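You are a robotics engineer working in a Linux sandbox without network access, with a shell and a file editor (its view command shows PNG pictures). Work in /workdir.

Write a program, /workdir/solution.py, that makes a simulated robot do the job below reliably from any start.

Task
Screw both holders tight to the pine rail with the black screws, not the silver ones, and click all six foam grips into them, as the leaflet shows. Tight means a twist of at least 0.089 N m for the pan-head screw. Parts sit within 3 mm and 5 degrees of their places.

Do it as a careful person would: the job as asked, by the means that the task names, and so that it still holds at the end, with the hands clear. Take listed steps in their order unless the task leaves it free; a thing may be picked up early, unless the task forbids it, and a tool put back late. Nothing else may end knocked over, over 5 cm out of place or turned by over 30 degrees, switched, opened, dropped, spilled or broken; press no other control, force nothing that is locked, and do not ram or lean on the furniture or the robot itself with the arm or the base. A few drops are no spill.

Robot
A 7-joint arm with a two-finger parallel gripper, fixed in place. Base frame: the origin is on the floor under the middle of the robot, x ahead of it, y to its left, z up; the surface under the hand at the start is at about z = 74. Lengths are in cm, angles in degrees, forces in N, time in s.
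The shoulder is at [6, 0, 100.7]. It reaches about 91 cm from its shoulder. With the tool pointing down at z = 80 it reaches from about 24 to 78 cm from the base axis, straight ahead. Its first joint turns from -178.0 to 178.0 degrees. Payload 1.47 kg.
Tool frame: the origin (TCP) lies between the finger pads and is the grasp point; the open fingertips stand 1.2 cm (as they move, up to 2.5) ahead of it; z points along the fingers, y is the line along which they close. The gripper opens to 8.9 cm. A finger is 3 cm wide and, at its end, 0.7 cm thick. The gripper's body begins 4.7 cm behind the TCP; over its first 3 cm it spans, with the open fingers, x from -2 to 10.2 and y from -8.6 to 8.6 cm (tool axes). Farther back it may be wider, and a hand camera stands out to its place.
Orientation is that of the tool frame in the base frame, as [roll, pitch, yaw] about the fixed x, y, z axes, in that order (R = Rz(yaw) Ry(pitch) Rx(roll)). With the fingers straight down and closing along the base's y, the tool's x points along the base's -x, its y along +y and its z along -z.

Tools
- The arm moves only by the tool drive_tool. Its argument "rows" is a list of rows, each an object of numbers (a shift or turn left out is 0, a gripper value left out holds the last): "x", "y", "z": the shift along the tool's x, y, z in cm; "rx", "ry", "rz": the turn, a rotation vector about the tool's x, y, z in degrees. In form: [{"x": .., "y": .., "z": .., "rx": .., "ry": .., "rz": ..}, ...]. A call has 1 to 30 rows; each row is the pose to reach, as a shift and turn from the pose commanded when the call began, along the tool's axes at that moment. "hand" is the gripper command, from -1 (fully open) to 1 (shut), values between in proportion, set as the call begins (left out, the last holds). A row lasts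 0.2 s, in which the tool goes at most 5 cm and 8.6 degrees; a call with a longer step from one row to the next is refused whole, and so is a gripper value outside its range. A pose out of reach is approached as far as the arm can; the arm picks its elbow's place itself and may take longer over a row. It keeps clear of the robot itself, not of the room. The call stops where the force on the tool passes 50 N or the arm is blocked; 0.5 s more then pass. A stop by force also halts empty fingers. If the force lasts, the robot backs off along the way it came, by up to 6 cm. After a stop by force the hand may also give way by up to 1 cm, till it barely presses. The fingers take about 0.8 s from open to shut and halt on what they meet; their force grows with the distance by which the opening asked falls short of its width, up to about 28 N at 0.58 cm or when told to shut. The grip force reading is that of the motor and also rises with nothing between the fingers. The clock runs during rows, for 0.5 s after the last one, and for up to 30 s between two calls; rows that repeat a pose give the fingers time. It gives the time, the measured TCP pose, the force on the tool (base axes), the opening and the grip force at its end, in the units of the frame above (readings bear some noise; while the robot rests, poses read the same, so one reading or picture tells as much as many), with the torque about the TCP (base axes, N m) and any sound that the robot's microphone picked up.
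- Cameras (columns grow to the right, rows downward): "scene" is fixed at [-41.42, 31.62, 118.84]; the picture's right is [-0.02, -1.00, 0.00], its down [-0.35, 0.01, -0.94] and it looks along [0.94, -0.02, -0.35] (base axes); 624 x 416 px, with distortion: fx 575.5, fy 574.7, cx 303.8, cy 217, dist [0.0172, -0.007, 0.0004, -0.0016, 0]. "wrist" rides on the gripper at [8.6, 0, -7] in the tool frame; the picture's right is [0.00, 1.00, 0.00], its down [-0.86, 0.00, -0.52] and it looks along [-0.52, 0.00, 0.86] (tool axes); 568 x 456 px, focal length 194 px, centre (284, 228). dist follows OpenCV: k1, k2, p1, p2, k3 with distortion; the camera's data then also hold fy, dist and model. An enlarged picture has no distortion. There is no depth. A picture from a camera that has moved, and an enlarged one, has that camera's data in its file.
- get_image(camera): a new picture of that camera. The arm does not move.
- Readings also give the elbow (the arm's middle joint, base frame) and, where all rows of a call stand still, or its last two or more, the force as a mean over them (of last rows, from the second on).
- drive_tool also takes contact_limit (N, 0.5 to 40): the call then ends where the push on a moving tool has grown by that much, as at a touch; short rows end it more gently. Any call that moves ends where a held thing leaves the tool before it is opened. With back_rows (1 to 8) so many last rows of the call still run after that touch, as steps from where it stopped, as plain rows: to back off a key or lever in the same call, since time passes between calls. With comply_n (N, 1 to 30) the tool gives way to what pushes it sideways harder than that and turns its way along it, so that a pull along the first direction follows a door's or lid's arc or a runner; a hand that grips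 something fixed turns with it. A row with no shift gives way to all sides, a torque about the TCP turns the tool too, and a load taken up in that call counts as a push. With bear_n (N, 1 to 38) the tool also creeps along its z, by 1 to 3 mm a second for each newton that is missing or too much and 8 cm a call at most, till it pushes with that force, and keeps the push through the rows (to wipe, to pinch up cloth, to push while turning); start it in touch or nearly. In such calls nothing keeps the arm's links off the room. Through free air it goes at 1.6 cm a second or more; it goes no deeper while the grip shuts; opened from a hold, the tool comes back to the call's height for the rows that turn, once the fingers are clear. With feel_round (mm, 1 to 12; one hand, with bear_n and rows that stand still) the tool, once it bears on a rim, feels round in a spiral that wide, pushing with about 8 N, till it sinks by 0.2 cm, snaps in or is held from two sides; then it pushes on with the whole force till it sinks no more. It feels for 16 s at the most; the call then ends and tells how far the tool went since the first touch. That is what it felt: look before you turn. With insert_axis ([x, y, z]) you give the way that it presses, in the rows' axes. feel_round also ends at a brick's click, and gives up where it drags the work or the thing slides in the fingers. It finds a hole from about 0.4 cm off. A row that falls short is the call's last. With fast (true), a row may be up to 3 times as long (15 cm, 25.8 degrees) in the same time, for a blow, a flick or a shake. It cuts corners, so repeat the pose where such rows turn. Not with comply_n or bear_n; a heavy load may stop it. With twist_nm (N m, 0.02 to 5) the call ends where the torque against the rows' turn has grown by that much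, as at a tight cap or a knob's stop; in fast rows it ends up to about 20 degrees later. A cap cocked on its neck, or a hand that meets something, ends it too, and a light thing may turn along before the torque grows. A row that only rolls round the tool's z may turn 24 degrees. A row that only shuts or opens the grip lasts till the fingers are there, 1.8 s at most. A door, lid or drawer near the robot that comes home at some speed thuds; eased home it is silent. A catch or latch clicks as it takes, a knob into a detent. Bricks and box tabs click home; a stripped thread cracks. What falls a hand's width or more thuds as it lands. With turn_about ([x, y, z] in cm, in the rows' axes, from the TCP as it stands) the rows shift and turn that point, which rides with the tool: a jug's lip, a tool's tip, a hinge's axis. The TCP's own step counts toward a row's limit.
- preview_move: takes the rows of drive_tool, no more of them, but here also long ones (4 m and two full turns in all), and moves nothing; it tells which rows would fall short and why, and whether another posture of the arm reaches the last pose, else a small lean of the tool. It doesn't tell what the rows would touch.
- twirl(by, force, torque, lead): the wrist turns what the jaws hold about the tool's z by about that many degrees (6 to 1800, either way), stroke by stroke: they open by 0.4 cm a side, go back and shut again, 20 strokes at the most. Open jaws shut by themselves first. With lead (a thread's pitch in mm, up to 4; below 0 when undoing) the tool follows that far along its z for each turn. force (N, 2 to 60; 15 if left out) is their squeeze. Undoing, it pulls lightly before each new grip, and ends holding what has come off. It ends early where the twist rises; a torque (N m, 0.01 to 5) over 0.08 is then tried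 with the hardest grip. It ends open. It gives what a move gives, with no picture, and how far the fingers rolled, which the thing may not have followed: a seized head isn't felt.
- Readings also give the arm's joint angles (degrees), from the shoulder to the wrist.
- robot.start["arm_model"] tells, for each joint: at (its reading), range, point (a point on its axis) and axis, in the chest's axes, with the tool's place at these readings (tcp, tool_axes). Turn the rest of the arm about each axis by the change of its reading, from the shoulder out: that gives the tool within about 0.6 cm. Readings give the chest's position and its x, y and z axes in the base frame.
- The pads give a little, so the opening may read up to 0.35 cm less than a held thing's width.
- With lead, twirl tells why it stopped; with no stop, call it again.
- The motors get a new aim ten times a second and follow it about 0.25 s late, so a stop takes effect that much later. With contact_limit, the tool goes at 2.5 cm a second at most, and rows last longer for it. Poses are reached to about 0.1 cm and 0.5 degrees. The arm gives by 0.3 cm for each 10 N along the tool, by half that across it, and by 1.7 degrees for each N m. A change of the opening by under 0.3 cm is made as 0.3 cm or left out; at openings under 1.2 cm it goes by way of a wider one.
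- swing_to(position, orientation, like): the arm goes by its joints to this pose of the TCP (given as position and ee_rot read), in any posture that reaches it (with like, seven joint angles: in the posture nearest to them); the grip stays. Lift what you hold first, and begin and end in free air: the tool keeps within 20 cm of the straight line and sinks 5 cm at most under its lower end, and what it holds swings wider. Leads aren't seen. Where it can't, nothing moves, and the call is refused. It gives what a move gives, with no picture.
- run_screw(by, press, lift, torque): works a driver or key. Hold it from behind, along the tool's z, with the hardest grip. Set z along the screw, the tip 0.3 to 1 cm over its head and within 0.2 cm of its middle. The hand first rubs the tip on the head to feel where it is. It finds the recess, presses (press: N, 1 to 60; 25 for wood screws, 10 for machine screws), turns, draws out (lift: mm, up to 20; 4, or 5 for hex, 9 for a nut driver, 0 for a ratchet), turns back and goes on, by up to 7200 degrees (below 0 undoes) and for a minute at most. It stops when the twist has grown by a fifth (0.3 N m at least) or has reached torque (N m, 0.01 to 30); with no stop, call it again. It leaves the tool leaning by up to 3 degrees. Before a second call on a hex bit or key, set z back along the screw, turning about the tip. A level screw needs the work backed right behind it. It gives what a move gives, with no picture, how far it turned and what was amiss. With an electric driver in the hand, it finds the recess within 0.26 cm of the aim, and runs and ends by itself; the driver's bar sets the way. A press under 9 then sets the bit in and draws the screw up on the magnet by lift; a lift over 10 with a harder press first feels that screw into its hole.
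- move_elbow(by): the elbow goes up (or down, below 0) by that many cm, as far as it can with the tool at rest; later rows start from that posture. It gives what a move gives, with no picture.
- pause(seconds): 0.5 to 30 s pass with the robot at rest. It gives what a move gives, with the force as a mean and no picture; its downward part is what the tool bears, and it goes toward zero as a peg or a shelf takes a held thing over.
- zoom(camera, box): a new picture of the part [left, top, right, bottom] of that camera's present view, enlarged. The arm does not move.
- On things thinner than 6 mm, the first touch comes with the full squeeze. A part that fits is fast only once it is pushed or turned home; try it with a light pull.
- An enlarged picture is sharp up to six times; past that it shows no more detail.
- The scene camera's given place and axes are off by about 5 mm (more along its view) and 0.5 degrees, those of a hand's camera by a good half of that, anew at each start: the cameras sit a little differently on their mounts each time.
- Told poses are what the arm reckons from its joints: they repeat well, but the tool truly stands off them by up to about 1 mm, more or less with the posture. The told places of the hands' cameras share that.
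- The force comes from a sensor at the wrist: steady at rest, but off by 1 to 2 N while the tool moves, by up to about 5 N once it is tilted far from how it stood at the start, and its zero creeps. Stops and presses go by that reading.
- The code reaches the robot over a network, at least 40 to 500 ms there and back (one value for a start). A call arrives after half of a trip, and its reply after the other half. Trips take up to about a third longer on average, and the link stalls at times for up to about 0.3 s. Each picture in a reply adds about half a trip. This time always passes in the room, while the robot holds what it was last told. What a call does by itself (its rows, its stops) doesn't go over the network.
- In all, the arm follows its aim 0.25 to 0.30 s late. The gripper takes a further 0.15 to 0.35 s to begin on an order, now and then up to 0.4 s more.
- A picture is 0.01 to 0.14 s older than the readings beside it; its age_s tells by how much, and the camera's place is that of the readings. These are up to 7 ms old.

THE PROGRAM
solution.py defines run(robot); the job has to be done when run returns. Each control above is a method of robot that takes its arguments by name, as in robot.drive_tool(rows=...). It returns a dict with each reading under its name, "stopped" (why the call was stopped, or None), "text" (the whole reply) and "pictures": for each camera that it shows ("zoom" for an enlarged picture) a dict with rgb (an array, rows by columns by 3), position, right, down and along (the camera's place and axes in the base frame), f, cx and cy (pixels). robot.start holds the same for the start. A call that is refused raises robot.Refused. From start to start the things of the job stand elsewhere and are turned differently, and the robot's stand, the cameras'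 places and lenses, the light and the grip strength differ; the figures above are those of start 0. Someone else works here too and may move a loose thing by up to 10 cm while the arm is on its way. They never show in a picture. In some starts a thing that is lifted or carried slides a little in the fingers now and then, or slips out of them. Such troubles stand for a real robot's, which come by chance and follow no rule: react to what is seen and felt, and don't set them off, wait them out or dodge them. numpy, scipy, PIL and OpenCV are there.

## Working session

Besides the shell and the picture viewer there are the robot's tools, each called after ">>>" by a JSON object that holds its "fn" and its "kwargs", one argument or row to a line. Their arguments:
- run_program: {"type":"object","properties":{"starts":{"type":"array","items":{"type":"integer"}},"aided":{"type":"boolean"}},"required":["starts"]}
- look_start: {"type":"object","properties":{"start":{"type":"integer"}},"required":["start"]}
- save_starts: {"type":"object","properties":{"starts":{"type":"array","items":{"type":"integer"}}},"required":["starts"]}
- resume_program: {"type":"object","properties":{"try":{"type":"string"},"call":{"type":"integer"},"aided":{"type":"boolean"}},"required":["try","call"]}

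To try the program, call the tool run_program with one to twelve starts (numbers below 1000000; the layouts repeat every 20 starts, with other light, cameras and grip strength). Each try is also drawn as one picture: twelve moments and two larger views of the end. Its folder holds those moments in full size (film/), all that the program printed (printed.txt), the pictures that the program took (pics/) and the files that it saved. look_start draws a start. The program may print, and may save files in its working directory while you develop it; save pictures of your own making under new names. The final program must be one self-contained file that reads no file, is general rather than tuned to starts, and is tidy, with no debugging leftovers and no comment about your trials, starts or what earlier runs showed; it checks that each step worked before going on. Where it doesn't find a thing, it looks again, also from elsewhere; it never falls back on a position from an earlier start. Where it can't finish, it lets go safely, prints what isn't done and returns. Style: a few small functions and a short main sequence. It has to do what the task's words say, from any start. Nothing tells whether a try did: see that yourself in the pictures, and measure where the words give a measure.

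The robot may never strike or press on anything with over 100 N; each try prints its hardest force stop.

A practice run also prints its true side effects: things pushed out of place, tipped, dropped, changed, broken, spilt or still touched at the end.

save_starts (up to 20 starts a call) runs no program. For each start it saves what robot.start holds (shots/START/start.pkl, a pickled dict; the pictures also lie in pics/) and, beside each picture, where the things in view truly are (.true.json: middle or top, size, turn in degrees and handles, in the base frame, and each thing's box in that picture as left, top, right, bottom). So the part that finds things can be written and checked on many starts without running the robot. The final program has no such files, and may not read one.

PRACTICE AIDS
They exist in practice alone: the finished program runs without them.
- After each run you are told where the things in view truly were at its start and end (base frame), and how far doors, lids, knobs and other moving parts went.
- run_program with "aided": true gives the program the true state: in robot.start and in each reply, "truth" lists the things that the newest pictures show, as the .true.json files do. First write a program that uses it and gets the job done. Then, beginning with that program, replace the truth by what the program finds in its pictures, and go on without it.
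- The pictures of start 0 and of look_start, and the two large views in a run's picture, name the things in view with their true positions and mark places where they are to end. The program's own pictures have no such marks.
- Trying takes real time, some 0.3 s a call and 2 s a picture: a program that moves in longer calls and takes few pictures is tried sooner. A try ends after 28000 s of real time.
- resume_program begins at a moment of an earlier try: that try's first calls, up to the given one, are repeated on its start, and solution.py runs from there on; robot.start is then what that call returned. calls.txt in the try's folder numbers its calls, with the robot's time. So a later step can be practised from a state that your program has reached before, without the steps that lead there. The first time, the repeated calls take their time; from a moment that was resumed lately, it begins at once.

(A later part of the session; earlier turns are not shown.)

```bash
cd /workdir && cat src/a_geometry.py src/b_shapes.py src/f_kinds.py
```

```text
"""Screw two holders to the pine rail and click six foam grips into them.

The hand camera finds the rail, is calibrated on the rail's holes and looks over the bench. The holders go into their
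recesses; the black screws are stood in their holes and driven with the electric screwdriver till its clutch clicks;
the foam grips are set into their pockets and pressed till they snap. A step that fails is tried again after a new look.
"""
import contextlib
import itertools
from collections import namedtuple

import cv2
import numpy as np
from scipy.optimize import least_squares
from scipy.spatial.transform import Rotation

# ---------------------------------------------------------------- geometry
# Lengths are in cm, angles in degrees; a pose is a 4 x 4 matrix.

X, Y, Z = np.eye(3)
inverse, norm = np.linalg.inv, np.linalg.norm


def heading(yaw):
    return np.array([np.cos(np.radians(yaw)), np.sin(np.radians(yaw)), 0.0])


def yaw_of(vector):
    return np.degrees(np.arctan2(vector[1], vector[0]))


def wrap(angle, period=360):
    return (angle + period / 2) % period - period / 2


def shift(vector):
    pose = np.eye(4)
    pose[:3, 3] = vector
    return pose


def turn(vector):
    pose = np.eye(4)
    pose[:3, :3] = cv2.Rodrigues(np.radians(np.array(vector, float)))[0]
    return pose


def turn_of(pose):
    return Rotation.from_matrix(pose[:3, :3]).as_rotvec(degrees=True)


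def origin(pose):
    return pose[:3, 3]


def axis(pose, vector):
    return pose[:3, :3] @ vector


def apply(pose, points):
    return np.asarray(points) @ pose[:3, :3].T + pose[:3, 3]


def level(point, yaw):
    return shift(point) @ turn(yaw * Z)


def raised(pose, height):
    return shift(height * Z) @ pose


def hand_at(point, yaw, lean=0.0, spot=(0, 0, 0)):
    """Tool pose with its `spot` at `point`, the camera side toward `yaw`, the fingers leaning that way."""
    return level(point, yaw) @ turn(180 * X) @ turn(lean * Y) @ shift(-np.array(spot))


def facing(tool):
    return yaw_of(np.cross(Z, axis(tool, Y)))


def gap(one, other):
    return norm(origin(one) - origin(other))


def between(start, goal, step):
    """Poses on the straight way to the goal, at most `step` cm and 8 degrees apart."""
    way, spin = origin(goal) - origin(start), turn_of(inverse(start) @ goal)
    count = int(max(norm(way) / step, norm(spin) / 8)) + 1
    return [shift(way * k / count) @ start @ turn(spin * k / count) for k in range(1, count + 1)]


def box(xs, ys, zs):
    return np.array(list(itertools.product(xs, ys, zs)), float)


def prism(outline, ys):
    return np.array([(x, y, z) for x, z in outline for y in ys], float)


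def lathe(*rings):
    return np.array([radius * heading(a) + z * Z for radius, z in rings for a in range(0, 360, 20)])


# ---------------------------------------------------------------- shapes, as lists of convex pieces

# The rail's frame: x along it to the right, y away from the robot, z up from the bench top.
BENCH_HEIGHT, RAIL_TOP, SEAT = 74.0, 3.8, 3.5
HOLDER_AT, HOLE_AT, SLOT_AT = (-11.5, 11.5), (-9.3, 9.3), (-5.2, 0.0, 5.2)
HOLES = [np.array([holder + hole, 0, SEAT]) for holder in HOLDER_AT for hole in HOLE_AT]
JIG = [box((-26.2, 26.2), (-6.5, 6.5), (0, .6))] + [box((s * 19, s * 26.2), (-6.5, 6.5), (0, 1.7)) for s in (-1, 1)]
RAIL = [box((-24, 24), (-4.45, 4.45), (0, RAIL_TOP))]
# What stands round the jig: the bench top, the carton, the screw block, the wall and the next workplace.
BENCH_TOP = box((-58, 52), (-27, 38), (-10, -.3))
STATION = [box((-42.2, -31.7), (-22, -14), (0, 1.6)), box((26.8, 40.2), (-16.9, -13.1), (0, 2.2)),
           box((52.8, 70), (-90, 90), (-10, 90)), box((-99, -59), (-24, 3), (0, 5))]
# Where things may stand before the bench has been looked over.
UNSEEN = [box((-58, 52), (-27, 38), (0, 6.5)), box((-58, 52), (12, 38), (0, 27)), box((27.5, 52), (-27, 38), (0, 23))]
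# Where the hand goes to look at the rail's holes: point, yaw, lean, and the holes' numbers.
SIGHTINGS = [((0, -8, 24), 90, 15, (0, 1, 2, 3)), ((-14, 0, 13), 180, 0, (0,)), ((4.5, 0, 11), 180, 0, (1, 2)),
             ((-3, 0, 14), 180, -20, (1, 2)), ((6, -2, 12), 165, 35, (1, 2)), ((-6, -2, 12), 15, 35, (1, 2)),
             ((-4.5, 0, 11), 0, 0, (1, 2)), ((3, 0, 14), 0, -20, (1, 2)), ((13, 0, 13), 0, 0, (3,))]
HOME, NEXT_LEAFLET = hand_at((0, -12, 26), 90, 15), shift((-51, 20, 0))
# A leaflet's origin is the middle of its lower edge; its sheet leans back along y.
SHEET, SHEET_LEAN = [box((-21, 21), (0, 29.7), (-5, 0))], turn(62 * X)
# A holder's origin is under its middle.
HOLDER_TOP, TAB, SLOT_FLOOR = 6.0, 0.4, 1.7
HOLDER = [box((-10.4, 10.4), (-1.7, 1.7), (0, TAB)), box((-7.45, 7.45), (-1.7, 1.7), (0, SLOT_FLOOR))] + [
    box((side * a, side * b), (-1.7, 1.7), (0, HOLDER_TOP))
    for side in (-1, 1) for a, b in ((1.15, 4.05), (6.35, 7.45))]
SUNK_HOLDER = [np.maximum(piece, (-99, -99, RAIL_TOP - SEAT)) for piece in HOLDER]
# A foam grip's origin is its middle; z points to the notch, y runs along the notch.
FOAM = [prism([(side * x, z) for side in (-1, 1) for x, z in ((1.15, -2.1), (1.3, -1.95), (1.3, 2.1))], (-1.4, 1.4))]
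# A screw's origin is the middle of its head; z points away from the tip.
SCREW_TIP = 1.78
SCREW = [lathe((.45, -.19), (.45, .1), (.36, .2)), lathe((.235, -.19), (.235, -1.66), (.16, -SCREW_TIP))]
PILOT_HOLE, SCREW_HEAD = [lathe((.278, 0))], [lathe((.29, .2)), lathe((.365, .2))]
# The driver's origin is the tip of its bit; z points up the handle.
HANDLE = [np.array([16.6 * Z + corner * ((1.55, 1.55, 4.9) + 0.5 * way / norm(way))
                    for corner in box(*[(-1, 1)] * 3) for way in box(*[(0, 1)] * 3)[1:]])]
BIT = [lathe((.05, .06), (.25, .7), (.29, 1.1), (.29, 1.5))]
DRIVER = HANDLE + BIT + [lathe((.33, 1.5), (.33, 8.6)), lathe((.8, 8.6), (3.2, 9.7), (3.2, 10.7))]
# Its block, in the frame of the driver as it stands in the block's socket.
DRIVER_REST, BLOCK_TOP = 0.6, 6.4
TOOL_BLOCK, SOCKET = [box((-5.25, 5.25), (-3.5, 3.5), (-DRIVER_REST, BLOCK_TOP))], [lathe((.56, BLOCK_TOP))]


def fingertip(width):
    """How far the fingertips stand ahead of the TCP at an opening."""
    return np.interp(width, (0, 2.8, 4, 6, 7.5, 8.87), (2.5, 2.52, 2.44, 2.12, 1.72, 1.2))


def hand_shape(width):
    inner, tip = width / 2, fingertip(width)
    pieces = [prism(((-2.2, -4.7), (2.2, -4.7), (3.7, -15), (-3.7, -15)), (-5.1, 5.1))]
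    for side in (-1, 1):
        plate = ((-1.5, tip - 3.8), (1.5, tip - 3.8), (1.5, tip - .2), (1.3, tip), (-1.3, tip), (-1.5, tip - .2))
        knuckle = box((-.7, .7), (inner * .77 + 5.3,), (tip - 6.2, tip - 7.2))
        pieces += [piece * (1, side, 1) for piece in (
            prism(plate, (inner, inner + .7)),
            box((-.75, .75), (inner + .7, inner + 1.4), (tip - 3.8, tip - .8)),
            box((-1.3, 1.3), (inner + .2, inner + 1.7), (tip - 3.8, tip - 7)),
            np.vstack([knuckle, box((-.8, .8), (inner + 1.5,), (tip - 3.9, tip - 7.2))]))]
    return pieces


# The camera and the socket on the other side of the hand, which the camera does not see.
HAND_BACK = [prism(((7.6, -8), (9.6, -6.5), (10.9, -8.7), (3.7, -15)), (-1.6, 1.6)),
             box((-5.6, -3), (-1.7, 1.7), (-12, -8.2))]


def cloud(shape):
    """Points on the edges and diagonals of a shape's pieces."""
    pairs = np.array([pair for piece in shape for pair in itertools.combinations(piece[::len(piece) // 14 + 1], 2)])
    return np.vstack(shape + [pairs[:, 0] * part + pairs[:, 1] * (1 - part) for part in (.25, .5, .75)])


# ---------------------------------------------------------------- the things of the job

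# How a thing shows from above: low in `tone` by `contrast` at all `heights`, within a stencil of `frames` at one of the `yaws`.
Looks = namedtuple('Looks', 'tone contrast heights step frames yaws match')
# Where the fingers may close on a thing, along which axis, how wide it is there, and how awkward that is.
Hold = namedtuple('Hold', 'point across width cost')
SQUARE = [turn(angle * Z) for angle in (0, 180, 90, 270)]


class Thing:
    """A thing, where it was last seen.

    `rests` are its poses on a level surface, in a frame under its middle, the usual one first. `loose`, `lying` and
    `gripped` tell how far its pose may be off (see fit_outline) when seen from afar, from close by and in the fingers.
    """
    rests, middle, tone = [np.eye(4)], np.zeros(3), staticmethod(View.woodiness)
    depth, hover, squash = 1.5, 3.5, 0.0
    leans, twists, slides = (0, 15, -15, 30, -30, 42, -38, 52, 60), (0, -15, 15, -30, 30, -42, 42), (0, -1.1, 1.1)
    yaws, asides, tilts = (0, 180), (0,), (25 * X, -25 * X, 25 * Y, -25 * Y)

    def __init__(self, pose):
        self.pose = pose

    def yaw(self):
        return yaw_of(axis(self.pose @ inverse(self.rests[0]), X))

    def guesses(self, floor, tilts=(0 * X,)):
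        """How it may lie on a surface at this height; with `tilts`, propped up on an edge."""
        point = [*apply(self.pose, self.middle)[:2], floor]
        return [level(point, self.yaw() + yaw) @ shift((0, aside, norm(tilt) / 60)) @ turn(tilt) @ rest
                for yaw, aside, tilt, rest in itertools.product(self.yaws, self.asides, tilts, self.rests)]

    def has_its_colour(self, views):
        return True

    def orient(self, views):
        """Settle what the outline leaves open; False if the views do not tell."""
        return True

    def fit(self, views, guess, slack, reach, others):
        return fit_outline(views, self.shape, guess, np.array(slack), reach, self.tone, others)

    def grasps(self, floor):
        """Ways to take it where it lies: their cost, the tool's pose, the width and the opening."""
        for hold, side in itertools.product(self.holds, (-90, 90)):
            point, across = apply(self.pose, hold.point), axis(self.pose, hold.across)
            for lean, twist, slide in itertools.product(self.leans, self.twists, self.slides):
                pose = hand_at(point, yaw_of(across) + side + twist, lean, (slide, 0, self.depth))
                lift = max(floor + 0.4 - apply(pose, [(-1.2, 0, 2.2), (1.2, 0, 2.2)])[:, 2].min(), 0)
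                slant = 1 + min((self.rests[0] @ quarter @ inverse(self.pose) @ pose)[2, 2] for quarter in SQUARE)
                cost = hold.cost + abs(lean) / 20 + abs(twist) / 8 + abs(slide) / 2 + lift + 20 * (slant > 0.55)
                if abs(across[2]) < 0.7 and lift < 2.3 - self.depth:
                    for play in (1.6, 0.7):
                        yield cost - play, raised(pose, lift), hold.width, hold.width + play + abs(twist) / 20


class Leaflet(Thing):
    name, count, shape, rests = 'leaflet', 1, SHEET, [SHEET_LEAN]
    looks = Looks(View.paper_edges, 0.25, (0,), 0.4, ((21, 0.5, 1), (22, 0.6, 0)), range(-90, 90), 0.5)


class Driver(Thing):
    name, count, shape, rests = 'screwdriver', 1, DRIVER, [shift(DRIVER_REST * Z)]
    looks = Looks(View.dullness, 0.4, (12.6, 22.4), 0.25, ((2.2, 2.2, 1), (3, 3, -0.5)), range(-42, 43, 6), 0.25)
    middle, radius, hover, tone = 16 * Z, 9, 7, staticmethod(View.dullness)
    loose, lying, gripped = (1, 1, .01, .3, .3, 8), (.01, .01, 0, 0, 0, 0), (.5, .02, .5, .3, 3, 0)
    on_its_side = shift((-13, 0, 2.6)) @ turn(90 * Y)

    def guesses(self, floor, tilts=()):
        return [self.pose]

    def fit(self, views, guess, slack, reach, others):
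        about = shift(self.middle)
        pose, share = fit_outline(views, [HANDLE[0] - self.middle], guess @ about, np.array(slack), reach, self.tone)
        return pose @ inverse(about), share

    def grasps(self, floor):
        for quarter, lean in itertools.product(SQUARE, (-46, -52)):
            pose = self.pose @ quarter @ hand_at(17.5 * Z, 0, lean, (0, 0, 0.7))
            yield abs(wrap(yaw_of(axis(pose, Z)) - yaw_of(origin(pose)))) / 10 - lean / 10, pose, 4.1, 6.2


class Socket(Thing):
    looks = Looks(View.specks, 0.35, (0,), 0.1, ((0.4, 0.4, 1), (0.7, 0.7, 0), (2, 2, -1)), (0,), 0.1)


class Holder(Thing):
    name, count, shape, middle, radius = 'holder', 2, HOLDER, 1.5 * Z, 12
    rests, tilts = [np.eye(4), shift((0, 1.5, 1.7)) @ turn(90 * X)], (20 * X, -20 * X, 12 * Y, -12 * Y)
    looks = Looks(View.woodiness, 0.6, (0.2,), 0.3, ((10.3, 1.6, 1), (10.6, 1.9, 0), (11.6, 2.9, -0.6)), range(0, 180, 2), 0.4)
    loose, lying, gripped = (1, 1, .01, .1, .1, 4), (.5, .5, 0, 0, 0, 2), (.5, .01, .02, .1, .3, .3)
    set_down, seated = (.3, .3, .3, 2, 2, 1), (.15, .15, 0, 0, 0, .1)
    holds = [Hold((x, 0, 4.6), *way) for way in ((Y, 3.4, 0), (X, 2.9, 5)) for x in (-2.6, 2.6)]
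    twists, slides = (0,), (0,)


class Foam(Thing):
    name, count, shape, radius = 'foam grip', 6, FOAM, 3.6
    rests = [shift(1.3 * Z) @ turn(90 * Y), shift(1.4 * Z) @ turn(90 * Y) @ turn(90 * Z), shift(2.1 * Z)]
    yaws = (0, 45, 90, 135, 180)
    looks = Looks(View.woodiness, 0.45, (0.3, 2.4), 0.2, ((2, 1.3, 1), (2.3, 1.6, 0), (3, 2.3, -0.7)), range(0, 180, 6), 0.35)
    loose, lying, gripped = (1, 1, .05, .5, .5, 15), (.5, .5, .02, 0, 0, 8), (.15, .05, .3, .5, 3, .5)
    holds, squash = [Hold((0, 0, 0), *way) for way in ((Y, 2.8, 0), (X, 2.6, 0), (Z, 4.2, 1.5))], 0.8
    # The grasp from behind that leaves its foot free, with the width held and the opening.
    fitting = inverse(rests[0]) @ hand_at((0.9, 0, 0.1), 180, 62, (-1.5, 0, 2.5)), 2.8, 4.2

    def orient(self, views):
        poses = [self.pose @ quarter @ turn(half * X) for quarter in SQUARE[::2] for half in (0, 180)]
        DEBUG('notch', np.array([notch_match(views, pose) for pose in poses]))
        best = max(poses, key=lambda pose: notch_match(views, pose))
        if notch_match(views, best) > 0.25:
            self.pose = best
        return self.pose is best


class Screw(Thing):
    name, count, shape, radius, driven = 'screw', 4, SCREW, 2.2, False
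    rests, tilts = [shift((0.6, 0, 0.47)) @ turn(81 * Y), shift(0.2 * Z) @ turn(180 * Y)], (-21 * Y, 31 * Y)
    looks = Looks(View.specks, 0.35, (0.35,), 0.125, ((0.9, 0.25, 1), (1.3, 0.6, 0), (1.8, 0.9, -1)), range(0, 180, 15), 0.25)
    yaws, asides = range(0, 360, 60), (0, -0.45, 0.45)
    middle, depth, hover = -0.6 * Z, 2.13, 1.6
    loose, lying, gripped = (.5, .5, .05, .5, .5, 20), (.5, .5, .01, 0, 0, 15), (.02, .03, .25, 3, 1.5, 0)
    holds = [Hold((0, 0, 0), Y, 0.9, 0), Hold((0, 0, -1.1), Y, 0.6, 4), Hold((0, 0, -0.8), Z, 2, 3)]
    fitting = inverse(rests[0]) @ hand_at(origin(rests[0]), 180, 62, (-1.13, 0, 2.13)), 0.9, 2.4

    def has_its_colour(self, views):
        """Whether its shank is black, and not silver."""
        shank = apply(self.pose, [np.linspace(0 * Z, -1.5 * Z)])
        return any(np.median(sample(view.grey(), view.pixels(shank))) < 0.4 * np.percentile(view.grey(), 90) for view in views)

    def orient(self, views):
        shank = axis(self.pose, Z)
        self.pose = level(origin(self.pose), yaw_of(shank)) @ turn(np.degrees(np.arccos(np.clip(shank[2], -1, 1))) * Y)
        return True


def search(views, area, kind, known):
    """What the views seem to show of this kind on an area (its pose and half sizes), with how well it matches."""
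    looks = kind.looks
    points = np.float32(grid(*area, looks.step))
    total = count = np.zeros(points.shape[:2])
    for view in views:
        shown, tone = view.clear(known), looks.tone(view)
        layers = [view.pixels(points + height * Z) for height in looks.heights]
        seen = np.min([sample(shown, pixels) for pixels in layers], 0)
        tones = np.max([sample(tone, pixels) for pixels in layers], 0)
        if seen.any():
            total = total + seen * np.clip((np.percentile(tones[seen > 0], 65) - tones) / looks.contrast, 0, 1)
            count = count + seen
    plan = np.float32(total / np.maximum(count, 1))
    scores = np.array([cv2.filter2D(plan, -1, stencil(yaw, looks.step, looks.frames), borderType=cv2.BORDER_CONSTANT)
                       for yaw in looks.yaws])
    best, found = scores.max(0), []
    while best.max() > looks.match:
        row, column = np.unravel_index(best.argmax(), best.shape)
        spot = level(points[row, column], yaw_of(axis(area[0], X)) + looks.yaws[scores[:, row, column].argmax()])
        found.append((kind(spot @ kind.rests[0]), best.max()))
        length, width, _ = looks.frames[0]
        best[(abs(apply(inverse(spot), points)[..., :2]) < (length + width + .6, 1.5 * width + .6)).all(2)] = 0
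    return found
```

```bash
cd /workdir && cat src/g_bench.py src/e_space.py; cat dev/dbg.py dev/mk.sh dev/final.sh dev/tr.sh
```

```text
# ---------------------------------------------------------------- the bench

ASKEW = (1, 1, 0.5, 15, 15, 15)


class Bench:
    """What is known of the workplace, and how the arm gets round it and looks at it."""

    def __init__(self, arm):
        self.arm, self.rail = arm, None
        self.leaflet = self.stand = self.arrival = None
        self.held = self.grasp = self.span = None
        self.loose, self.fitted, self.mistakes, self.tried = [], [], [], set()

    def things(self, without=None):
        things = [(RAIL + STATION, self.rail), (SHEET, self.rail @ NEXT_LEAFLET @ SHEET_LEAN)]
        things += [(UNSEEN, self.rail)] if self.stand is None else [(SHEET, self.leaflet), (TOOL_BLOCK, self.stand)]
        return things + [(part.shape, part.pose) for part in self.loose + self.fitted if part not in (self.held, without)]

    def space(self, width=None, without=None, load=True):
        things = self.things(without) + [(JIG + [BENCH_TOP], self.rail)]
        points = apply(inverse(self.grasp), cloud(self.held.shape)) if self.held and load else np.zeros((0, 3))
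        return Space(self.arm.chain, things, width or self.arm.width, points)

    def plan(self, space, goals):
        """The first of the goals that can be reached, its posture, and the routes there: direct, or else by way of HOME."""
        arm, home = self.arm, self.rail @ HOME
        for stops, goal in itertools.product(([], [home]), goals):
            poses = [arm.pose, *stops, goal]
            postures = [arm.joints] + [space.posture(pose) for pose in poses[1:]]
            if all(joints is not None for joints in postures):
                routes = [space.route(*leg) for leg in zip(poses, postures, poses[1:], postures[1:])]
                if all(routes):
                    return goal, postures[-1], routes
        raise Trouble('the hand finds no free way')

    def travel(self, *goals):
        """Go round all things to the first of the goals that is free, and return it."""
        arm, space = self.arm, self.space()
        arm.bend_elbow()
        goal, joints, routes = self.plan(space, goals)
        self.arrival, wary = None, {'contact_limit': 6} if self.held else {}
        for route in routes:
            for leg, options in ((route[:1], {}), (route[1:-1], {}), (route[-1:], wary)):
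                stopped = (len(leg) > 1 or norm(leg[0] - arm.pose) > 0.1) and arm.move(*leg, step=3.5, rest=1, **options)
                if stopped:
                    raise Trouble(stopped)
        if not self.held and abs(arm.joints - joints).max() > 12 and space.room(goal) > 2.5:
            arm.swing(goal, joints)
        DEBUG('travel', arm, goal, joints)
        self.arrival = goal
        return goal

    def back_out(self):
        """Leave a tight place: go up, and over to where the last journey ended."""
        arm = self.arm
        arrival = arm.pose if self.arrival is None else self.arrival
        height = max(arrival[2, 3] + 2, arm.pose[2, 3])
        arm.move(*(raised(pose, height - pose[2, 3]) for pose in (arm.pose, arrival)), step=1.5)
        self.arrival = arrival

    def find_rail(self):
        arm = self.arm
        shoulder, height = arm.chain.points[0] * (1, 1, 0), BENCH_HEIGHT + 38
        arm.move(raised(arm.pose, max(height - arm.pose[2, 3], 0)))
        for yaw in yaw_of(origin(arm.pose) - shoulder) + np.array([-10, -45, 25, -80, 60, -25]):
            pose = hand_at(shoulder + 45 * heading(yaw) + height * Z, yaw, 15)
            arm.swing(pose, arm.chain.posture(pose))
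            rail, match = find_jig(arm.look())
            if match > 0.45:
                arm.move(rail @ hand_at((0, -8, 35), 90, 15), rest=1)
                self.rail, match = find_jig(arm.look())
                if match > 0.45 and self.calibrate():
                    return
        raise Trouble('the rail is not in sight')

    def calibrate(self):
        """Find the camera's true mount and the rail's exact place, from its holes seen from several sides."""
        sights, space = [], self.space()
        for point, yaw, lean, numbers in SIGHTINGS:
            pose = self.rail @ hand_at(point, yaw, lean)
            if space.allows(pose):
                self.travel(pose)
                for hole in (HOLES[number] for number in numbers):
                    view = self.arm.look(apply(self.rail, hole), 2.5)
                    off, match = slide_outline(view, PILOT_HOLE, self.rail @ shift(hole), 1.6, 1)
                    sights += [(hole, view, view.pixels(apply(self.rail, hole) + off))] * int(match > 0.6)
                if len(sights) < 3:
                    return False

        def misses(values):
            rail = self.rail @ level(values[6:9], values[9])
            return np.concatenate([values[:6] * 0.02, values[8:9] * 0.5] + [
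                (View(view.picture, values[:6], view.tool, view.width).pixels(apply(rail, hole)) - pixel)
                * norm(apply(rail, hole) - view.eye) / view.f for hole, view, pixel in sights])

        best = least_squares(misses, np.zeros(10), loss='soft_l1', f_scale=0.02)
        DEBUG('calibrated', len(sights), best.x, abs(best.fun).max())
        if len(sights) < 9 or np.median(abs(best.fun)) > 0.04:
            return False
        self.arm.mount, self.rail = best.x[:6], self.rail @ level(best.x[6:9], best.x[9])
        return True

    def viewpoints(self, point, distance, yaws=()):
        """Tool poses that show a point well clear of the fingers, from as nearly above as may be."""
        bearing = yaw_of(point - self.arm.chain.points[0])
        return [hand_at(point, yaw, lean, (8.6 - 0.19 * far, 0, 0.98 * far - 7))
                for lean in (11, 22, 33, 44, 55) for far in (distance, distance + 6, distance + 14)
                for yaw in (*yaws, bearing, bearing - 35, bearing + 35)]

    def find(self, kind, views, known):
        """The likeliest things of a kind that are still to be fitted: on the bench or, if dropped, on the rail."""
        fixed = [(RAIL + STATION[:2] + JIG[kind is Screw:], self.rail), (SHEET, self.rail @ NEXT_LEAFLET @ SHEET_LEAN)]
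        seen = search(views, (self.rail @ shift((-3.5, 5.5, 0)), 54.5, 32.2), kind, known + fixed)
        if self.stand is not None:
            holes = [(SCREW_HEAD, self.rail @ shift(hole)) for hole in HOLES]
            seen += search(views, (raised(self.rail, RAIL_TOP), 24, 4.45), kind, known + holes)
        seen.sort(key=lambda found: 0.25 * sum(gap(found[0].pose, pose) < 1.5 for pose in self.mistakes) - found[1])
        DEBUG('scores', kind.name, np.array([score for _, score in seen[:kind.count + 2]]))
        return [part for part, _ in seen[:kind.count - sum(type(part) is kind for part in self.fitted)]]

    def survey(self, aside=0):
        """Look over the whole bench and list the loose things on it."""
        views, wide = [], []
        for x, y in [(x, -13) for x in (36, 17, -2, -22, -43)] + [(x, 12) for x in (-43, -22, -2, 17, 36)]:
            point = apply(self.rail, (x + aside, y + aside, 0))
            self.travel(*self.viewpoints(point, 41))
            views.append(self.arm.look(point, 21))
            wide += [self.arm.look(point, 60)] if x > 0 else []
        known, found = [(part.shape, part.pose) for part in self.fitted], {}
        for kind in (Leaflet, Driver, Holder, Foam, Screw):
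            found[kind] = self.find(kind, views + wide * (kind is Driver), known)
            known += [(kind.shape + TOOL_BLOCK * (kind is Driver), part.pose) for part in found[kind]]
        DEBUG('survey', self, found, views + wide)
        if self.stand is None:
            if not (found[Leaflet] and found[Driver]):
                raise Trouble('the leaflet or the screwdriver is not in sight')
            self.leaflet, self.stand = found[Leaflet][0].pose, found[Driver][0].pose
        self.loose = found[Driver] + found[Holder] + found[Foam] + found[Screw]

    def fit(self, part, views, guesses, slack, reach, least=0.4):
        """Bring a part's pose up to date from the views. Returns the share of its outline seen, or 0 if under `least`."""
        others = self.things(part)[2:] + [(RAIL, self.rail)] * int(part.pose[2, 3] < BENCH_HEIGHT + 3)
        if self.held not in (None, part):
            others.append((self.held.shape, self.arm.pose @ inverse(self.grasp)))
        pose, share = max((part.fit(views, guess, slack, reach, others) for guess in guesses), key=lambda fit: fit[1])
        DEBUG('fit', self, part, pose, share, views)
        if share < least:
            return 0
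        part.pose = pose
        return share

    def two_views(self, part):
        """Close views of a part from its two sides."""
        point, space, views, yaw = apply(part.pose, part.middle), self.space(), [], facing(self.arm.pose)
        yaw += wrap(part.yaw() - yaw, 180)
        poses = self.viewpoints(point, 17 + part.radius, (yaw, yaw + 180))
        pairs = ([pose @ shift(side * Y) for side in (-base, base)] for base in (10, 4) for pose in poses)
        for pose in next((pair for pair in pairs if all(space.allows(pose, 1, 2) for pose in pair)), []):
            self.travel(pose)
            views.append(self.arm.look(point, part.radius + 0.5))
        if not views:
            self.mistakes.append(part.pose)
            raise Trouble(f'there is no room to look at a {part.name}')
        return views

    def floor(self, part):
        """The height of the bench, the jig or the rail under a part."""
        point = apply(inverse(self.rail) @ part.pose, part.middle)
        tops = [piece[-1, 2] for piece in JIG + RAIL if (abs(point - piece.mean(0)) < np.ptp(piece, axis=0) / 2)[:2].all()]
        return self.rail[2, 3] + max(tops, default=0)

    def inspect(self, part):
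        """Look closely at a loose part. Returns whether it is seen to lie flat in the usual way, and which way round."""
        views, floor, reach = self.two_views(part), self.floor(part), min(0.2 * part.radius, 1.5)
        flat = self.fit(part, views, part.guesses(floor), part.loose, reach)
        askew = flat < 0.7 and self.fit(part, views, part.guesses(floor, part.tilts), ASKEW, reach, max(flat + 0.15, 0.45))
        if not (flat or askew) or not part.has_its_colour(views):
            self.mistakes.append(part.pose)
            raise Trouble(f'a {part.name} is not where it was seen')
        return part.orient(views) and not askew and abs(part.pose[2, 2] - part.rests[0][2, 2]) < 0.1


# ---------------------------------------------------------------- free space


class Space:
    """Tells where the hand can be among `things`, at one opening and with a load (points in the tool frame)."""

    def __init__(self, chain, things, width, load=np.zeros((0, 3))):
        pieces = [(piece, pose) for shape, pose in things for piece in shape]
        self.frames = np.array([inverse(pose @ shift((piece.min(0) + piece.max(0)) / 2)) for piece, pose in pieces])
        self.halves = np.array([np.ptp(piece, axis=0) / 2 for piece, _ in pieces])
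        self.chain, self.hand = chain, np.vstack([cloud(hand_shape(width) + HAND_BACK), load])
        self.margins = 0.15 + 0.07 * np.maximum(fingertip(width) - self.hand[:, 2], 0)

    def distances(self, points, boxes=slice(None)):
        frames = self.frames[boxes]
        return (abs(frames[:, :3, :3] @ points.T + frames[:, :3, 3:]) - self.halves[boxes, :, None]).max(1)

    def room(self, pose):
        """What the hand has to spare at a pose."""
        near = self.distances(apply(pose, [-4 * Z]))[:, 0] < norm(self.hand + 4 * Z, axis=1).max() + 3
        return (self.distances(apply(pose, self.hand), near) - self.margins).min(initial=3)

    def in_sight(self, point, eye):
        return self.distances(point + np.geomspace(0.02, 1, 30)[:, None] * (eye - point)).min() > 0.15

    def links_clear(self, joints):
        pose, points, _ = self.chain.forward(joints)
        bends = [points[3], points[5], points[6], apply(pose, -19 * Z)]
        return self.distances(np.vstack([np.linspace(*link, 7) for link in zip(bends, bends[1:])])).min() > 5.5

    def posture(self, pose, spare=0.0, headroom=0.0):
        """Joint angles for a free pose from which the hand can also rise by `headroom`, or None."""
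        joints = self.chain.posture(pose) if self.room(pose) > spare else None
        if joints is None or self.chain.solve(raised(pose, headroom), joints) is None or not self.links_clear(joints):
            return None
        return joints

    def allows(self, pose, spare=0.0, headroom=6.0):
        return self.posture(pose, spare, headroom) is not None

    def route(self, start, first, goal, last):
        """The lowest free way from one posture to another, as poses (up, across and down), or None."""
        count = int(max(gap(start, goal) / 3, abs(last - first).max() / 8)) + 2
        parts = np.linspace(0, 1, count)
        postures = [first + (last - first) * part for part in parts]
        turns = [self.chain.forward(joints)[0] for joints in postures]
        inward = Z - 0.7 * heading(yaw_of(origin(start) + origin(goal)))
        for height, bow in ((0, 0), (7, 0), (11, 0), (15, 0), (19, 0), (11, 7), (15, 8), (19, 10), (11, 20), (22, 22)):
            ends = [np.maximum(origin(pose), (-999, -999, BENCH_HEIGHT + height)) for pose in (start, goal)]
            points = [ends[0] + (ends[1] - ends[0]) * k + bow * inward * (1 - (2 * k - 1) ** 4) for k in parts]
            poses = [shift(point - origin(pose)) @ pose for point, pose in zip(points, turns)]
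            if all(self.room(pose) > 0.8 for pose in poses[1:-1]):
                solved = (self.chain.solve(pose, joints) for pose, joints in zip(poses, postures))
                if all(joints is not None and self.links_clear(joints) for joints in solved):
                    return [shift(ends[0] - origin(start)) @ start, *poses[1:-1], shift(ends[1] - origin(goal)) @ goal, goal]
        return None




import pickle, time, os
np.set_printoptions(precision=2, suppress=True, linewidth=170)
TRACE = open('trace.txt', 'w', buffering=1)
class Spy:
    seen = {}
    def __init__(s, robot): s.r, s.start, s.Refused, s.calls, s.truth, s.t = robot, robot.start, robot.Refused, 0, robot.start.get('truth', []), 0
    def __getattr__(s, name):
        def call(**k):
            s.calls += 1
            rep = getattr(s.r, name)(**k)
            if rep.get('pictures'): s.truth = rep.get('truth', []); s.seen = dict(s.seen); s.seen[s.calls] = s.truth; s.seen = {k: v for k, v in s.seen.items() if k > s.calls - 45}
            s.t = rep.get('time_s', s.t)
            if 'position' in rep: TRACE.write(f"{s.calls} {name[:5]} {s.t} n{len(k.get('rows', []))} h{k.get('hand', '')!s:.5} c{k.get('contact_limit', '')} p{rep['position']} F{rep['force']} w{rep['gripper_width']} f{rep['finger_force']} {(rep.get('stopped') or '')[:50]}\n")
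            for l in rep.get('text', '').split('\n'):
                if l.startswith('heard') and 'heard' not in QUIET: print('   ', s.calls, l)
            if rep.get('stopped') and not (k.get('contact_limit') and 'push' in rep['stopped'] + 'push' and 'left' not in rep['stopped']): print('   ', s.calls, 'STOPPED', rep['stopped'][:150])
            return rep
        return call
_init, _note = Arm.__init__, Arm.note
def _i(s, robot): _init(s, robot if isinstance(robot, Spy) else Spy(robot))
def _n(s, reply):
    s.rep = reply
    return _note(s, reply)
Arm.__init__, Arm.note = _i, _n
_look = Arm.look
def _l(s, *a):
    s.last = _look(s, *a)
    return s.last
Arm.look = _l
def brief(s, tag=''):
    r = s.rep
    print(tag, r['time_s'], origin(s.pose), 'F', s.force, 'T', r['wrist_torque'], 'w', r['gripper_width'], r['finger_force'], 'q', np.round(r['joint angles']).astype(int))
Arm.brief = brief
def keep(name, view):
    pickle.dump(dict(picture=view.picture, tool=view.tool, width=view.width, eye=view.eye, axes=view.axes), open(name + '.pkl', 'wb'))
    return view
def truth(a, name=None):
    t = a.robot.get_image(camera='wrist').get('truth', [])
    return [x for x in t if name is None or name in x['name']]
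def scene_zoom(a, point, k=6):
    v = View(a.robot.get_image(camera='scene')['pictures']['scene'], np.zeros(6), a.pose, a.width)
    size = np.array([624, 416]); h = size / k / 2
    m = np.clip(v.pixels(np.array(point)), h, size - h)
    a.robot.zoom(camera='scene', box=np.r_[m - h, m + h].round().astype(int).tolist())
def overlay(name, view, *items):
    im = np.ascontiguousarray((255 * (view.rgb / 255.) ** .6).astype(np.uint8))
    for k, (shape, pose) in enumerate(items):
        for p in np.round(outline(view, shape, pose, np.ones(im.shape[:2], np.uint8))[1]).astype(int):
            cv2.circle(im, tuple(p.tolist()), 1, [(255, 0, 0), (0, 255, 0), (0, 128, 255)][k % 3], -1)
    cv2.imwrite(name + '.jpg', im[..., ::-1])
TRUE = dict(Holder=('three-s', 3), Foam=('foam', 0), Screw=('pan-head', -.79), Driver=('electric cross screwdriver', 15.3), Leaflet=('leaflet', 0))
def true_error(bench, part, pose):
    name, z = TRUE[type(part).__name__]
    c = apply(pose, z * Z)
    ts = [t for t in bench.arm.robot.truth if t['name'].startswith(name) and 'yaw' in t]
    if not ts: return ''
    t = min(ts, key=lambda t: norm(t['centre'] - c))
    return f"err {axis(inverse(bench.rail), c - t['centre'])} tilt {t['tilt']} yaw {wrap(t['yaw'] - yaw_of(axis(bench.rail, X)), 180):.0f}"
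def state(bench):
    d = {k: v for k, v in vars(bench).items() if k not in ('arm', 'loose', 'fitted', 'held')}
    st = {k: bench.arm.robot.start[k] for k in ('arm_model', 'chest position')}
    return dict(d=d, st=st, mount=bench.arm.mount, held=bench.loose.index(bench.held) if bench.held in bench.loose else None,
                **{k: [(type(p).__name__, vars(p)) for p in getattr(bench, k)] for k in ('loose', 'fitted')})
def restore(robot, file):
    s = pickle.load(open(file, 'rb')); s = s[3 if len(s) > 3 else 1] if isinstance(s, tuple) else s
    st = dict(robot.drive_tool(rows=[{}])); st.update(s['st']); st['pictures'] = robot.get_image(camera='wrist')['pictures']
    robot.start = st
    b = Bench(Arm(robot)); b.arm.mount = s['mount']; vars(b).update(s['d'])
    for k in ('loose', 'fitted'):
        for n, v in s[k]:
            p = globals()[n](v['pose']); vars(p).update(v); getattr(b, k).append(p)
    b.held = None if s['held'] is None else b.loose[s['held']]
    return b
def DEBUG(tag, *a):
    if tag == 'travel':
        arm, goal, q = a
        if abs(arm.joints - q).max() > 50 or gap(arm.pose, goal) > .4: print('  travel off', arm.robot.calls, round(gap(arm.pose, goal), 2), arm.joints.round(), q.round())
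    elif tag == 'survey':
        b, found, views = a
        if b.stand is not None or 1: pickle.dump(([(v.picture, v.tool, v.width) for v in views], state(b), b.arm.robot.seen), open(f'survey{b.arm.robot.calls:04d}.pkl', 'wb')); b.arm.robot.seen = {}
        print('survey', b.arm.robot.calls, *[k.name[:6] + ' ' + ' '.join('%d,%d' % tuple(origin(inverse(b.rail) @ p.pose)[:2].round()) for p in v) + ';' for k, v in found.items()])
    elif tag == 'fit':
        b, part, pose, share, views = a
        n = b.arm.robot.calls
        for k, v in enumerate(views):
            overlay(f'fit{n:04d}_{k}', v, (part.shape, part.pose), (part.shape, pose))
            if KEEP: keep(f'fit{n:04d}_{k}', v)
        if KEEP: pickle.dump((type(part).__name__, part.pose, pose, state(b)), open(f'pose{n:04d}.pkl', 'wb'))
        d = inverse(part.pose) @ pose
        if 'fit' not in QUIET or share < .5: print('  fit', n, part.name[:6], len(views) if b.held is not part else 'H', round(share, 2), origin(d), turn_of(d).round(), true_error(b, part, pose))
    elif tag == 'stage':
        b = a[0]
        print('STAGE', *a[1:], 'call', b.arm.robot.calls, 'time', b.arm.robot.t, 'cpu', round(time.process_time()))
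        pickle.dump(state(b), open(f'stage{b.arm.robot.calls}.pkl', 'wb'))
    elif tag == 'tip':
        b, place = a
        p = b.arm.pose @ inverse(b.grasp)
        overlay(f'tip{b.arm.robot.calls:04d}', keep(f'tip{b.arm.robot.calls:04d}', b.arm.look(origin(p) + Z, 3)), (BIT, p), (SCREW, place))
    elif tag == 'slide':
        b, shape, pose, off, match = a
        n = b.arm.robot.calls; name = ('tip' if shape is BIT else 'head' if shape is SCREW_HEAD else 'hole') + f'{n:04d}'
        overlay(name, b.arm.last, (shape, pose), (shape, shift(off) @ pose))
        if KEEP: keep(name, b.arm.last); pickle.dump(pose, open('p' + name + '.pkl', 'wb'))
        if 'slide' not in QUIET or match < .33 or norm(off) > .25: print(' ', name, off[:2], round(match, 2))
    elif tag == 'foam':
        b, place = a
        overlay(f'foam{b.arm.robot.calls:04d}', b.arm.look(origin(place) + 2 * Z, 4), (FOAM, place))
        print('  foam', true_error(b, Foam(place), place))
    elif tag not in QUIET: print(' ', tag, *[np.round(x, 2) if isinstance(x, (float, np.floating)) else x for x in a])
QUIET = ['hole']
KEEP = True
SCORES = []
def tr(b, *names):
    T = truth(b.arm)
    for t in T:
        if any(t['name'].startswith(n) for n in names) and 'centre' in t: print('   T', t['name'][:8], apply(inverse(b.rail), t['centre']), t.get('yaw'), t.get('tilt'))
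#!/bin/bash
cd /workdir && cat src/*.py dev/dbg.py tmp/quiet.py $1 > solution.py && cd tmp && python -c "
import sys; sys.path.insert(0,'/workdir'); import solution"
#!/bin/bash
cd /workdir && cat src/*.py | grep -v "^ *DEBUG(" > solution.py && cd tmp && python -c "
import sys; sys.path.insert(0,'/workdir'); import solution" && cd .. && wc solution.py && awk 'length>125' solution.py | wc -l; python -m pyflakes solution.py 2>&1 | head
#!/bin/bash
# tr.sh RUN [before]
grep -v "^  ease\|^  scores\|travel off" /workdir/runs/$1/log.txt | cut -c1-150 | grep -B${2:-3} -A1 "Trouble"
```

```bash
cd /workdir && cat src/d_vision.py; cat tmp/t0.py; cat dev/foamstat.py
```

```text
# ---------------------------------------------------------------- pictures


class View:
    """A picture and its camera. `mount` corrects the told camera: shifts and turns in its own axes."""

    def __init__(self, picture, mount, tool, width):
        self.picture, self.tool, self.width = picture, tool, width
        told = np.array([picture['right'], picture['down'], picture['along']])
        self.eye = picture['position'] + mount[:3] @ told
        self.axes = turn(mount[3:])[:3, :3].T @ told
        self.f, self.middle = picture['f'], np.array([picture['cx'], picture['cy']]) - 0.5
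        self.rgb = picture['rgb']

    def pixels(self, points):
        seen = (points - self.eye) @ self.axes.T
        return seen[..., :2] / np.maximum(seen[..., 2:], 0.5) * self.f + self.middle

    def before_lens(self, points):
        """The part of a convex piece that lies in front of the camera."""
        depths = (points - self.eye) @ self.axes[2:].T - 0.5
        front, back = np.flatnonzero(depths > 0), np.flatnonzero(depths <= 0)[:, None]
        cuts = (points[back] * depths[front] - points[front] * depths[back]) / (depths[front] - depths[back])
        return np.vstack([points[front], *cuts])

    def mask(self, shape, pose, grow=0):
        mask = np.zeros(self.rgb.shape[:2], np.uint8)
        for piece in shape:
            points = self.before_lens(apply(pose, piece))
            if len(points):
                cv2.fillConvexPoly(mask, cv2.convexHull(np.int32(self.pixels(points) * 8)), 1, shift=3)
        return cv2.dilate(mask, np.ones((2 * grow + 1,) * 2, np.uint8))

    def clear(self, things=()):
        """1 where neither the hand nor one of the things is seen."""
        masks = [self.mask(shape, pose, round(1 + self.f / 200)) for shape, pose in [(hand_shape(self.width), self.tool), *things]]
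        return np.pad(1 - np.max(masks, 0)[2:-2, 2:-2], 2)

    def grey(self):
        return cv2.GaussianBlur(self.rgb.mean(2, dtype=np.float32), (0, 0), 0.8)

    def logs(self):
        return np.log(cv2.GaussianBlur(np.float32(self.rgb), (0, 0), 1.0) + 8).transpose(2, 0, 1)

    def woodiness(self):
        """High on wood, lit or shaded; low on black and grey things."""
        red, _, blue = self.logs()
        return red - 0.65 * blue

    def dullness(self):
        """Low on orange things only."""
        red, green, _ = self.logs()
        return np.minimum(green - red, -0.3)

    def specks(self):
        """Low on small dark things."""
        size = round(0.04 * self.f) | 1
        return -cv2.morphologyEx(self.woodiness(), cv2.MORPH_BLACKHAT, np.ones((size, size)))

    def paper_edges(self):
        """Low where paper begins beyond wood."""
        red, _, blue = self.logs()
        return cv2.filter2D(red - blue, -1, np.float32([[0.25]] * 4 + [[0]] * 7 + [[-0.25]] * 4))


def sample(image, pixels):
    return cv2.remap(image, np.float32(pixels), None, cv2.INTER_LINEAR)


def grid(pose, half_x, half_y, step):
    """Points on the xy plane of a pose; rows run along y, columns along x."""
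    xs, ys = (np.arange(-round(half / step), round(half / step) + 1) * step for half in (half_x, half_y))
    return apply(pose, xs[None, :, None] * X + ys[:, None, None] * Y)


def stencil(yaw, step, frames):
    """A filter of nested rectangles, each given as half its length, half its width and the weight of its mean."""
    x, y, _ = grid(turn(-yaw * Z), *[norm(frames[-1][:2])] * 2, step).transpose(2, 0, 1)
    insides = [np.clip(np.minimum(a - abs(x), b - abs(y)) / step + 0.5, 0, 1) for a, b, _ in frames]
    rings = np.diff([0 * x] + insides, axis=0)
    return np.float32(sum(ring / ring.sum() * weight for ring, (_, _, weight) in zip(rings, frames)))


def find_jig(view):
    """The rail's frame, from the dark jig round the light rail, and how well that matches."""
    points = grid(shift([*view.eye[:2], BENCH_HEIGHT + 2]), 70, 70, 0.5)
    pixels = view.pixels(points)
    seen = sample(view.clear(), pixels)
    dark = cv2.morphologyEx(np.log(sample(view.grey(), pixels) + 8) * seen, cv2.MORPH_BLACKHAT, np.ones((11, 11)))
    dark = np.where(seen, np.minimum(dark / 0.6, 1), 0.5)
    frames = (22.5, 3.5, -1), (24.2, 4.7, 0), (26.2, 6.3, 1), (27.2, 7.5, 0), (29, 9, -0.5)
    scores = np.array([cv2.filter2D(dark, -1, stencil(yaw, 0.5, frames)) for yaw in range(180)])
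    yaw, row, column = np.unravel_index(scores.argmax(), scores.shape)
    middle = points[row, column] - 2 * Z
    return level(middle, yaw if heading(yaw + 90) @ middle > 0 else yaw + 180), scores.max()


def outline(view, shape, pose, clear):
    """Visible points on a shape's outline: in the shape's frame, in pixels, and their outward normals."""
    found = []
    for piece in shape:
        corners = view.pixels(apply(pose, piece))
        ring = cv2.convexHull(np.float32(corners), returnPoints=False)[:, 0]
        ring = np.r_[ring, ring[0]]
        sides = np.diff(corners[ring], axis=0)
        lengths = norm(sides, axis=1) + 1e-9
        places = np.interp(np.arange(1, lengths.sum() - .1, 3), np.r_[0, lengths.cumsum()], np.arange(len(ring)))
        side, part = places.astype(int), places[:, None] % 1
        normals = sides[side, ::-1] * (1, -1) / lengths[side, None]
        found.append(np.c_[piece[ring[side]] * (1 - part) + piece[ring[side + 1]] * part, normals])
    points, normals = np.hsplit(np.vstack(found + [np.zeros((1, 5))]), [3])
    pixels = view.pixels(apply(pose, points))
    keep = sample(clear & ~view.mask(shape, pose), [pixels + 2.5 * normals])[0] & sample(clear, [pixels])[0] > 0
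    return points[keep], pixels[keep], normals[keep]


def slide_outline(view, pieces, pose, reach, sign):
    """The level shift, within `reach`, that lays the pieces' outlines on edges, and how well it does (up to 1).

    `sign` is 1 for pieces darker than their background, -1 for lighter ones, and 0 for either.
    """
    shifts = np.float32(grid(np.eye(4), reach, reach, 0.02))
    slopes = np.dstack(np.gradient(np.log(view.grey() + 15))[::-1]) / 0.05
    score = np.zeros(shifts.shape[:2])
    for piece in pieces:
        points, _, normals = outline(view, [piece], pose, view.clear())
        for point, (x, y) in zip(apply(pose, points), normals):
            out, along = np.tanh(sample(slopes, view.pixels(point + shifts)) @ [[x, y], [y, -x]]).transpose(2, 0, 1)
            score += (sign * out if sign else abs(out) - abs(along)) / max(len(points), 12) / len(pieces)
    return shifts[np.unravel_index(score.argmax(), score.shape)], score.max()


def find_steps(image, pixels, normals, reach):
    """Along each normal, where the image rises most steeply, and how steeply."""
    along = np.arange(-np.ceil(reach) - 1, np.ceil(reach) + 1.1, 0.5)
    lines = pixels[:, None] + along[None, :, None] * normals[:, None]
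    profile = sum(sample(image, lines + k * normals[:, None, ::-1] * (1, -1)) for k in (-1.2, 0, 1.2)) / 3
    slope, along = (profile[:, 2:] - profile[:, :-2]), along[1:-1]
    best = (slope * np.exp(-0.5 * (along / reach) ** 2))[:, 1:-1].argmax(1) + 1
    before, peak, after = (slope[np.arange(len(best)), best + k] for k in (-1, 0, 1))
    return along[best] + np.clip(0.25 * (after - before) / np.maximum(2 * peak - before - after, 1e-6), -.5, .5), peak


def fit_outline(views, shape, guess, slack, reach, tone=View.woodiness, others=()):
    """Fit a shape, lower in `tone` than its background, to its outline in the views.

    `slack` tells how far the guess may be off (shifts and turns; z is up, y the way the fingers close), `reach`
    how far to look for the outline. Returns the pose and the share of the outline that was found there.
    """
    frame = level(origin(guess), facing(views[0].tool))

    def posed(change):
        return frame @ shift(change[:3] * slack[:3]) @ turn(change[3:] * slack[3:]) @ inverse(frame) @ guess

    def misses(change):
        pose = posed(change)
        return np.concatenate([((view.pixels(apply(pose, points)) - marks) * normals).sum(1)
                               for view, points, marks, normals in edges])

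    layers = [(view, view.clear(others), tone(view), view.grey()) for view in views]
    change, share = np.zeros(6), 0.0
    for part in (1, 1, 0.5, 0.25, 0.1, 0):
        edges, spreads, count = [], [], 0
        for view, clear, toned, grey in layers:
            points, pixels, normals = outline(view, shape, posed(change), clear)
            if len(points):
                span = max(2.5, part * reach * view.f / norm(origin(guess) - view.eye))
                by_grey = part == 0 and tone is View.woodiness
                offsets, slopes = find_steps(grey if by_grey else toned, pixels, normals, span)
                sharp = slopes > (1.2 if by_grey else 0.025)
                edges.append((view, points[sharp], (pixels + offsets[:, None] * normals)[sharp], normals[sharp]))
                spreads += [span / 3] * sharp.sum()
                count += len(points)
        if len(spreads) < 8:
            return guess, 0.0
        for _ in range(3):
            miss = misses(change)
            slopes = np.array([(misses(change + 1e-3 * step) - miss) * 1e3 for step in np.eye(6)])
            weighted = slopes / (np.square(spreads) + miss ** 2) / 8
            change = change - np.linalg.solve(weighted @ slopes.T + np.eye(6), weighted @ miss + change)
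        share = (np.abs(misses(change)) < 1.5).sum() / count
    return posed(change), share


def notch_match(views, pose):
    """How well the sides of a foam grip at this pose show its notch, slit and eye (up to 1)."""
    x, z = np.meshgrid(np.arange(-1, 1.01, 0.05), np.arange(-1.85, 1.86, 0.05))
    cut = (np.hypot(x, z + 0.73) < 0.53) | ((abs(x) < np.maximum(0.6 * (z - 0.85), 0.1)) & (z > -0.73))
    matches = [0]
    for view in views:
        eye = apply(inverse(pose), view.eye)
        if abs(eye[1]) > 0.25 * norm(eye):
            face = np.dstack([x, np.full_like(x, 1.4 * np.sign(eye[1])), z])
            tone = np.log(sample(view.grey(), view.pixels(apply(pose, face))) + 8)
            marks = np.minimum(abs(tone - np.median(tone)), 0.25)
            matches.append(np.cov(marks.ravel(), cut.ravel())[0, 1] / (marks.std() * cut.std() + 1e-3))
    return sum(matches) / len(views)


QUIET = ['hole', 'scores', 'notch', 'ease', 'lowered']
def tf(b, tag, top):
    v = b.arm.look(origin(top) - Z, 3)
    cv2.imwrite(tag + '.jpg', (255 * (v.rgb / 255.) ** .45).astype(np.uint8)[..., ::-1])
    return [(apply(inverse(top), t['centre']), t['yaw'], t['tilt']) for t in b.arm.robot.truth if t['name'].startswith('foam') and norm(t['centre'] - origin(top)) < 3.5][:1]
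def setup(robot, f='/workdir/tmp/s53.pkl', n=0, x=-5.2):
    b = restore(robot, f); a = b.arm
    b.fitted[n].pose = pickle.load(open(f, 'rb'))[2]
    top = on_holder(b, n, x, SLOT_FLOOR + 4.2)
    b.loose.remove(b.held); b.held = None
    return b, a, top
import glob,re,sys,numpy as np
rows=[]
for f in sorted(sum((glob.glob(f'runs/{p}*/log.txt') for p in sys.argv[1:]),[])):
    cur=None
    for l in open(f):
        n=[float(x) for x in re.findall(r'-?\d+\.?\d*',l)]
        if l.startswith('  entry'): cur=dict(run=f[5:-8],entry=n[:3],P=[],top=None,call=0)
        elif cur and l.startswith('  top') and cur['top'] is None: cur['top']=n[0]
        elif cur and l.startswith('  pressing'): cur['P'].append(n[1:5])
        elif cur and 'snap' in l: cur['call']=int(n[0])
        elif cur and l.startswith('  foam err'):
            cur['err']=n; rows.append(cur); cur=None
print(len(rows))
good=[]
for r in rows:
    if not r['P'] or len(r['err'])<5: continue
    P=np.array(r['P']); lat=np.hypot(P[:,1],P[:,2]).max()
    if abs(r['err'][4])>=2: print(r['run'],r['call'],r['entry'],r['top'],'sunk',P[-1,0],'F',P[-1,3],'lat %.1f'%lat,r['err'])
    else: good.append((r['top'] or 0,P[-1,0],P[-1,3],lat,abs(r['err'][4])))
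g=np.array(good); print(np.percentile(g,[0,10,50,90,100],axis=0).round(2)); print((g[:,3]>4).sum(), (g[:,2]>18).sum(), g[:,4].sum())
```

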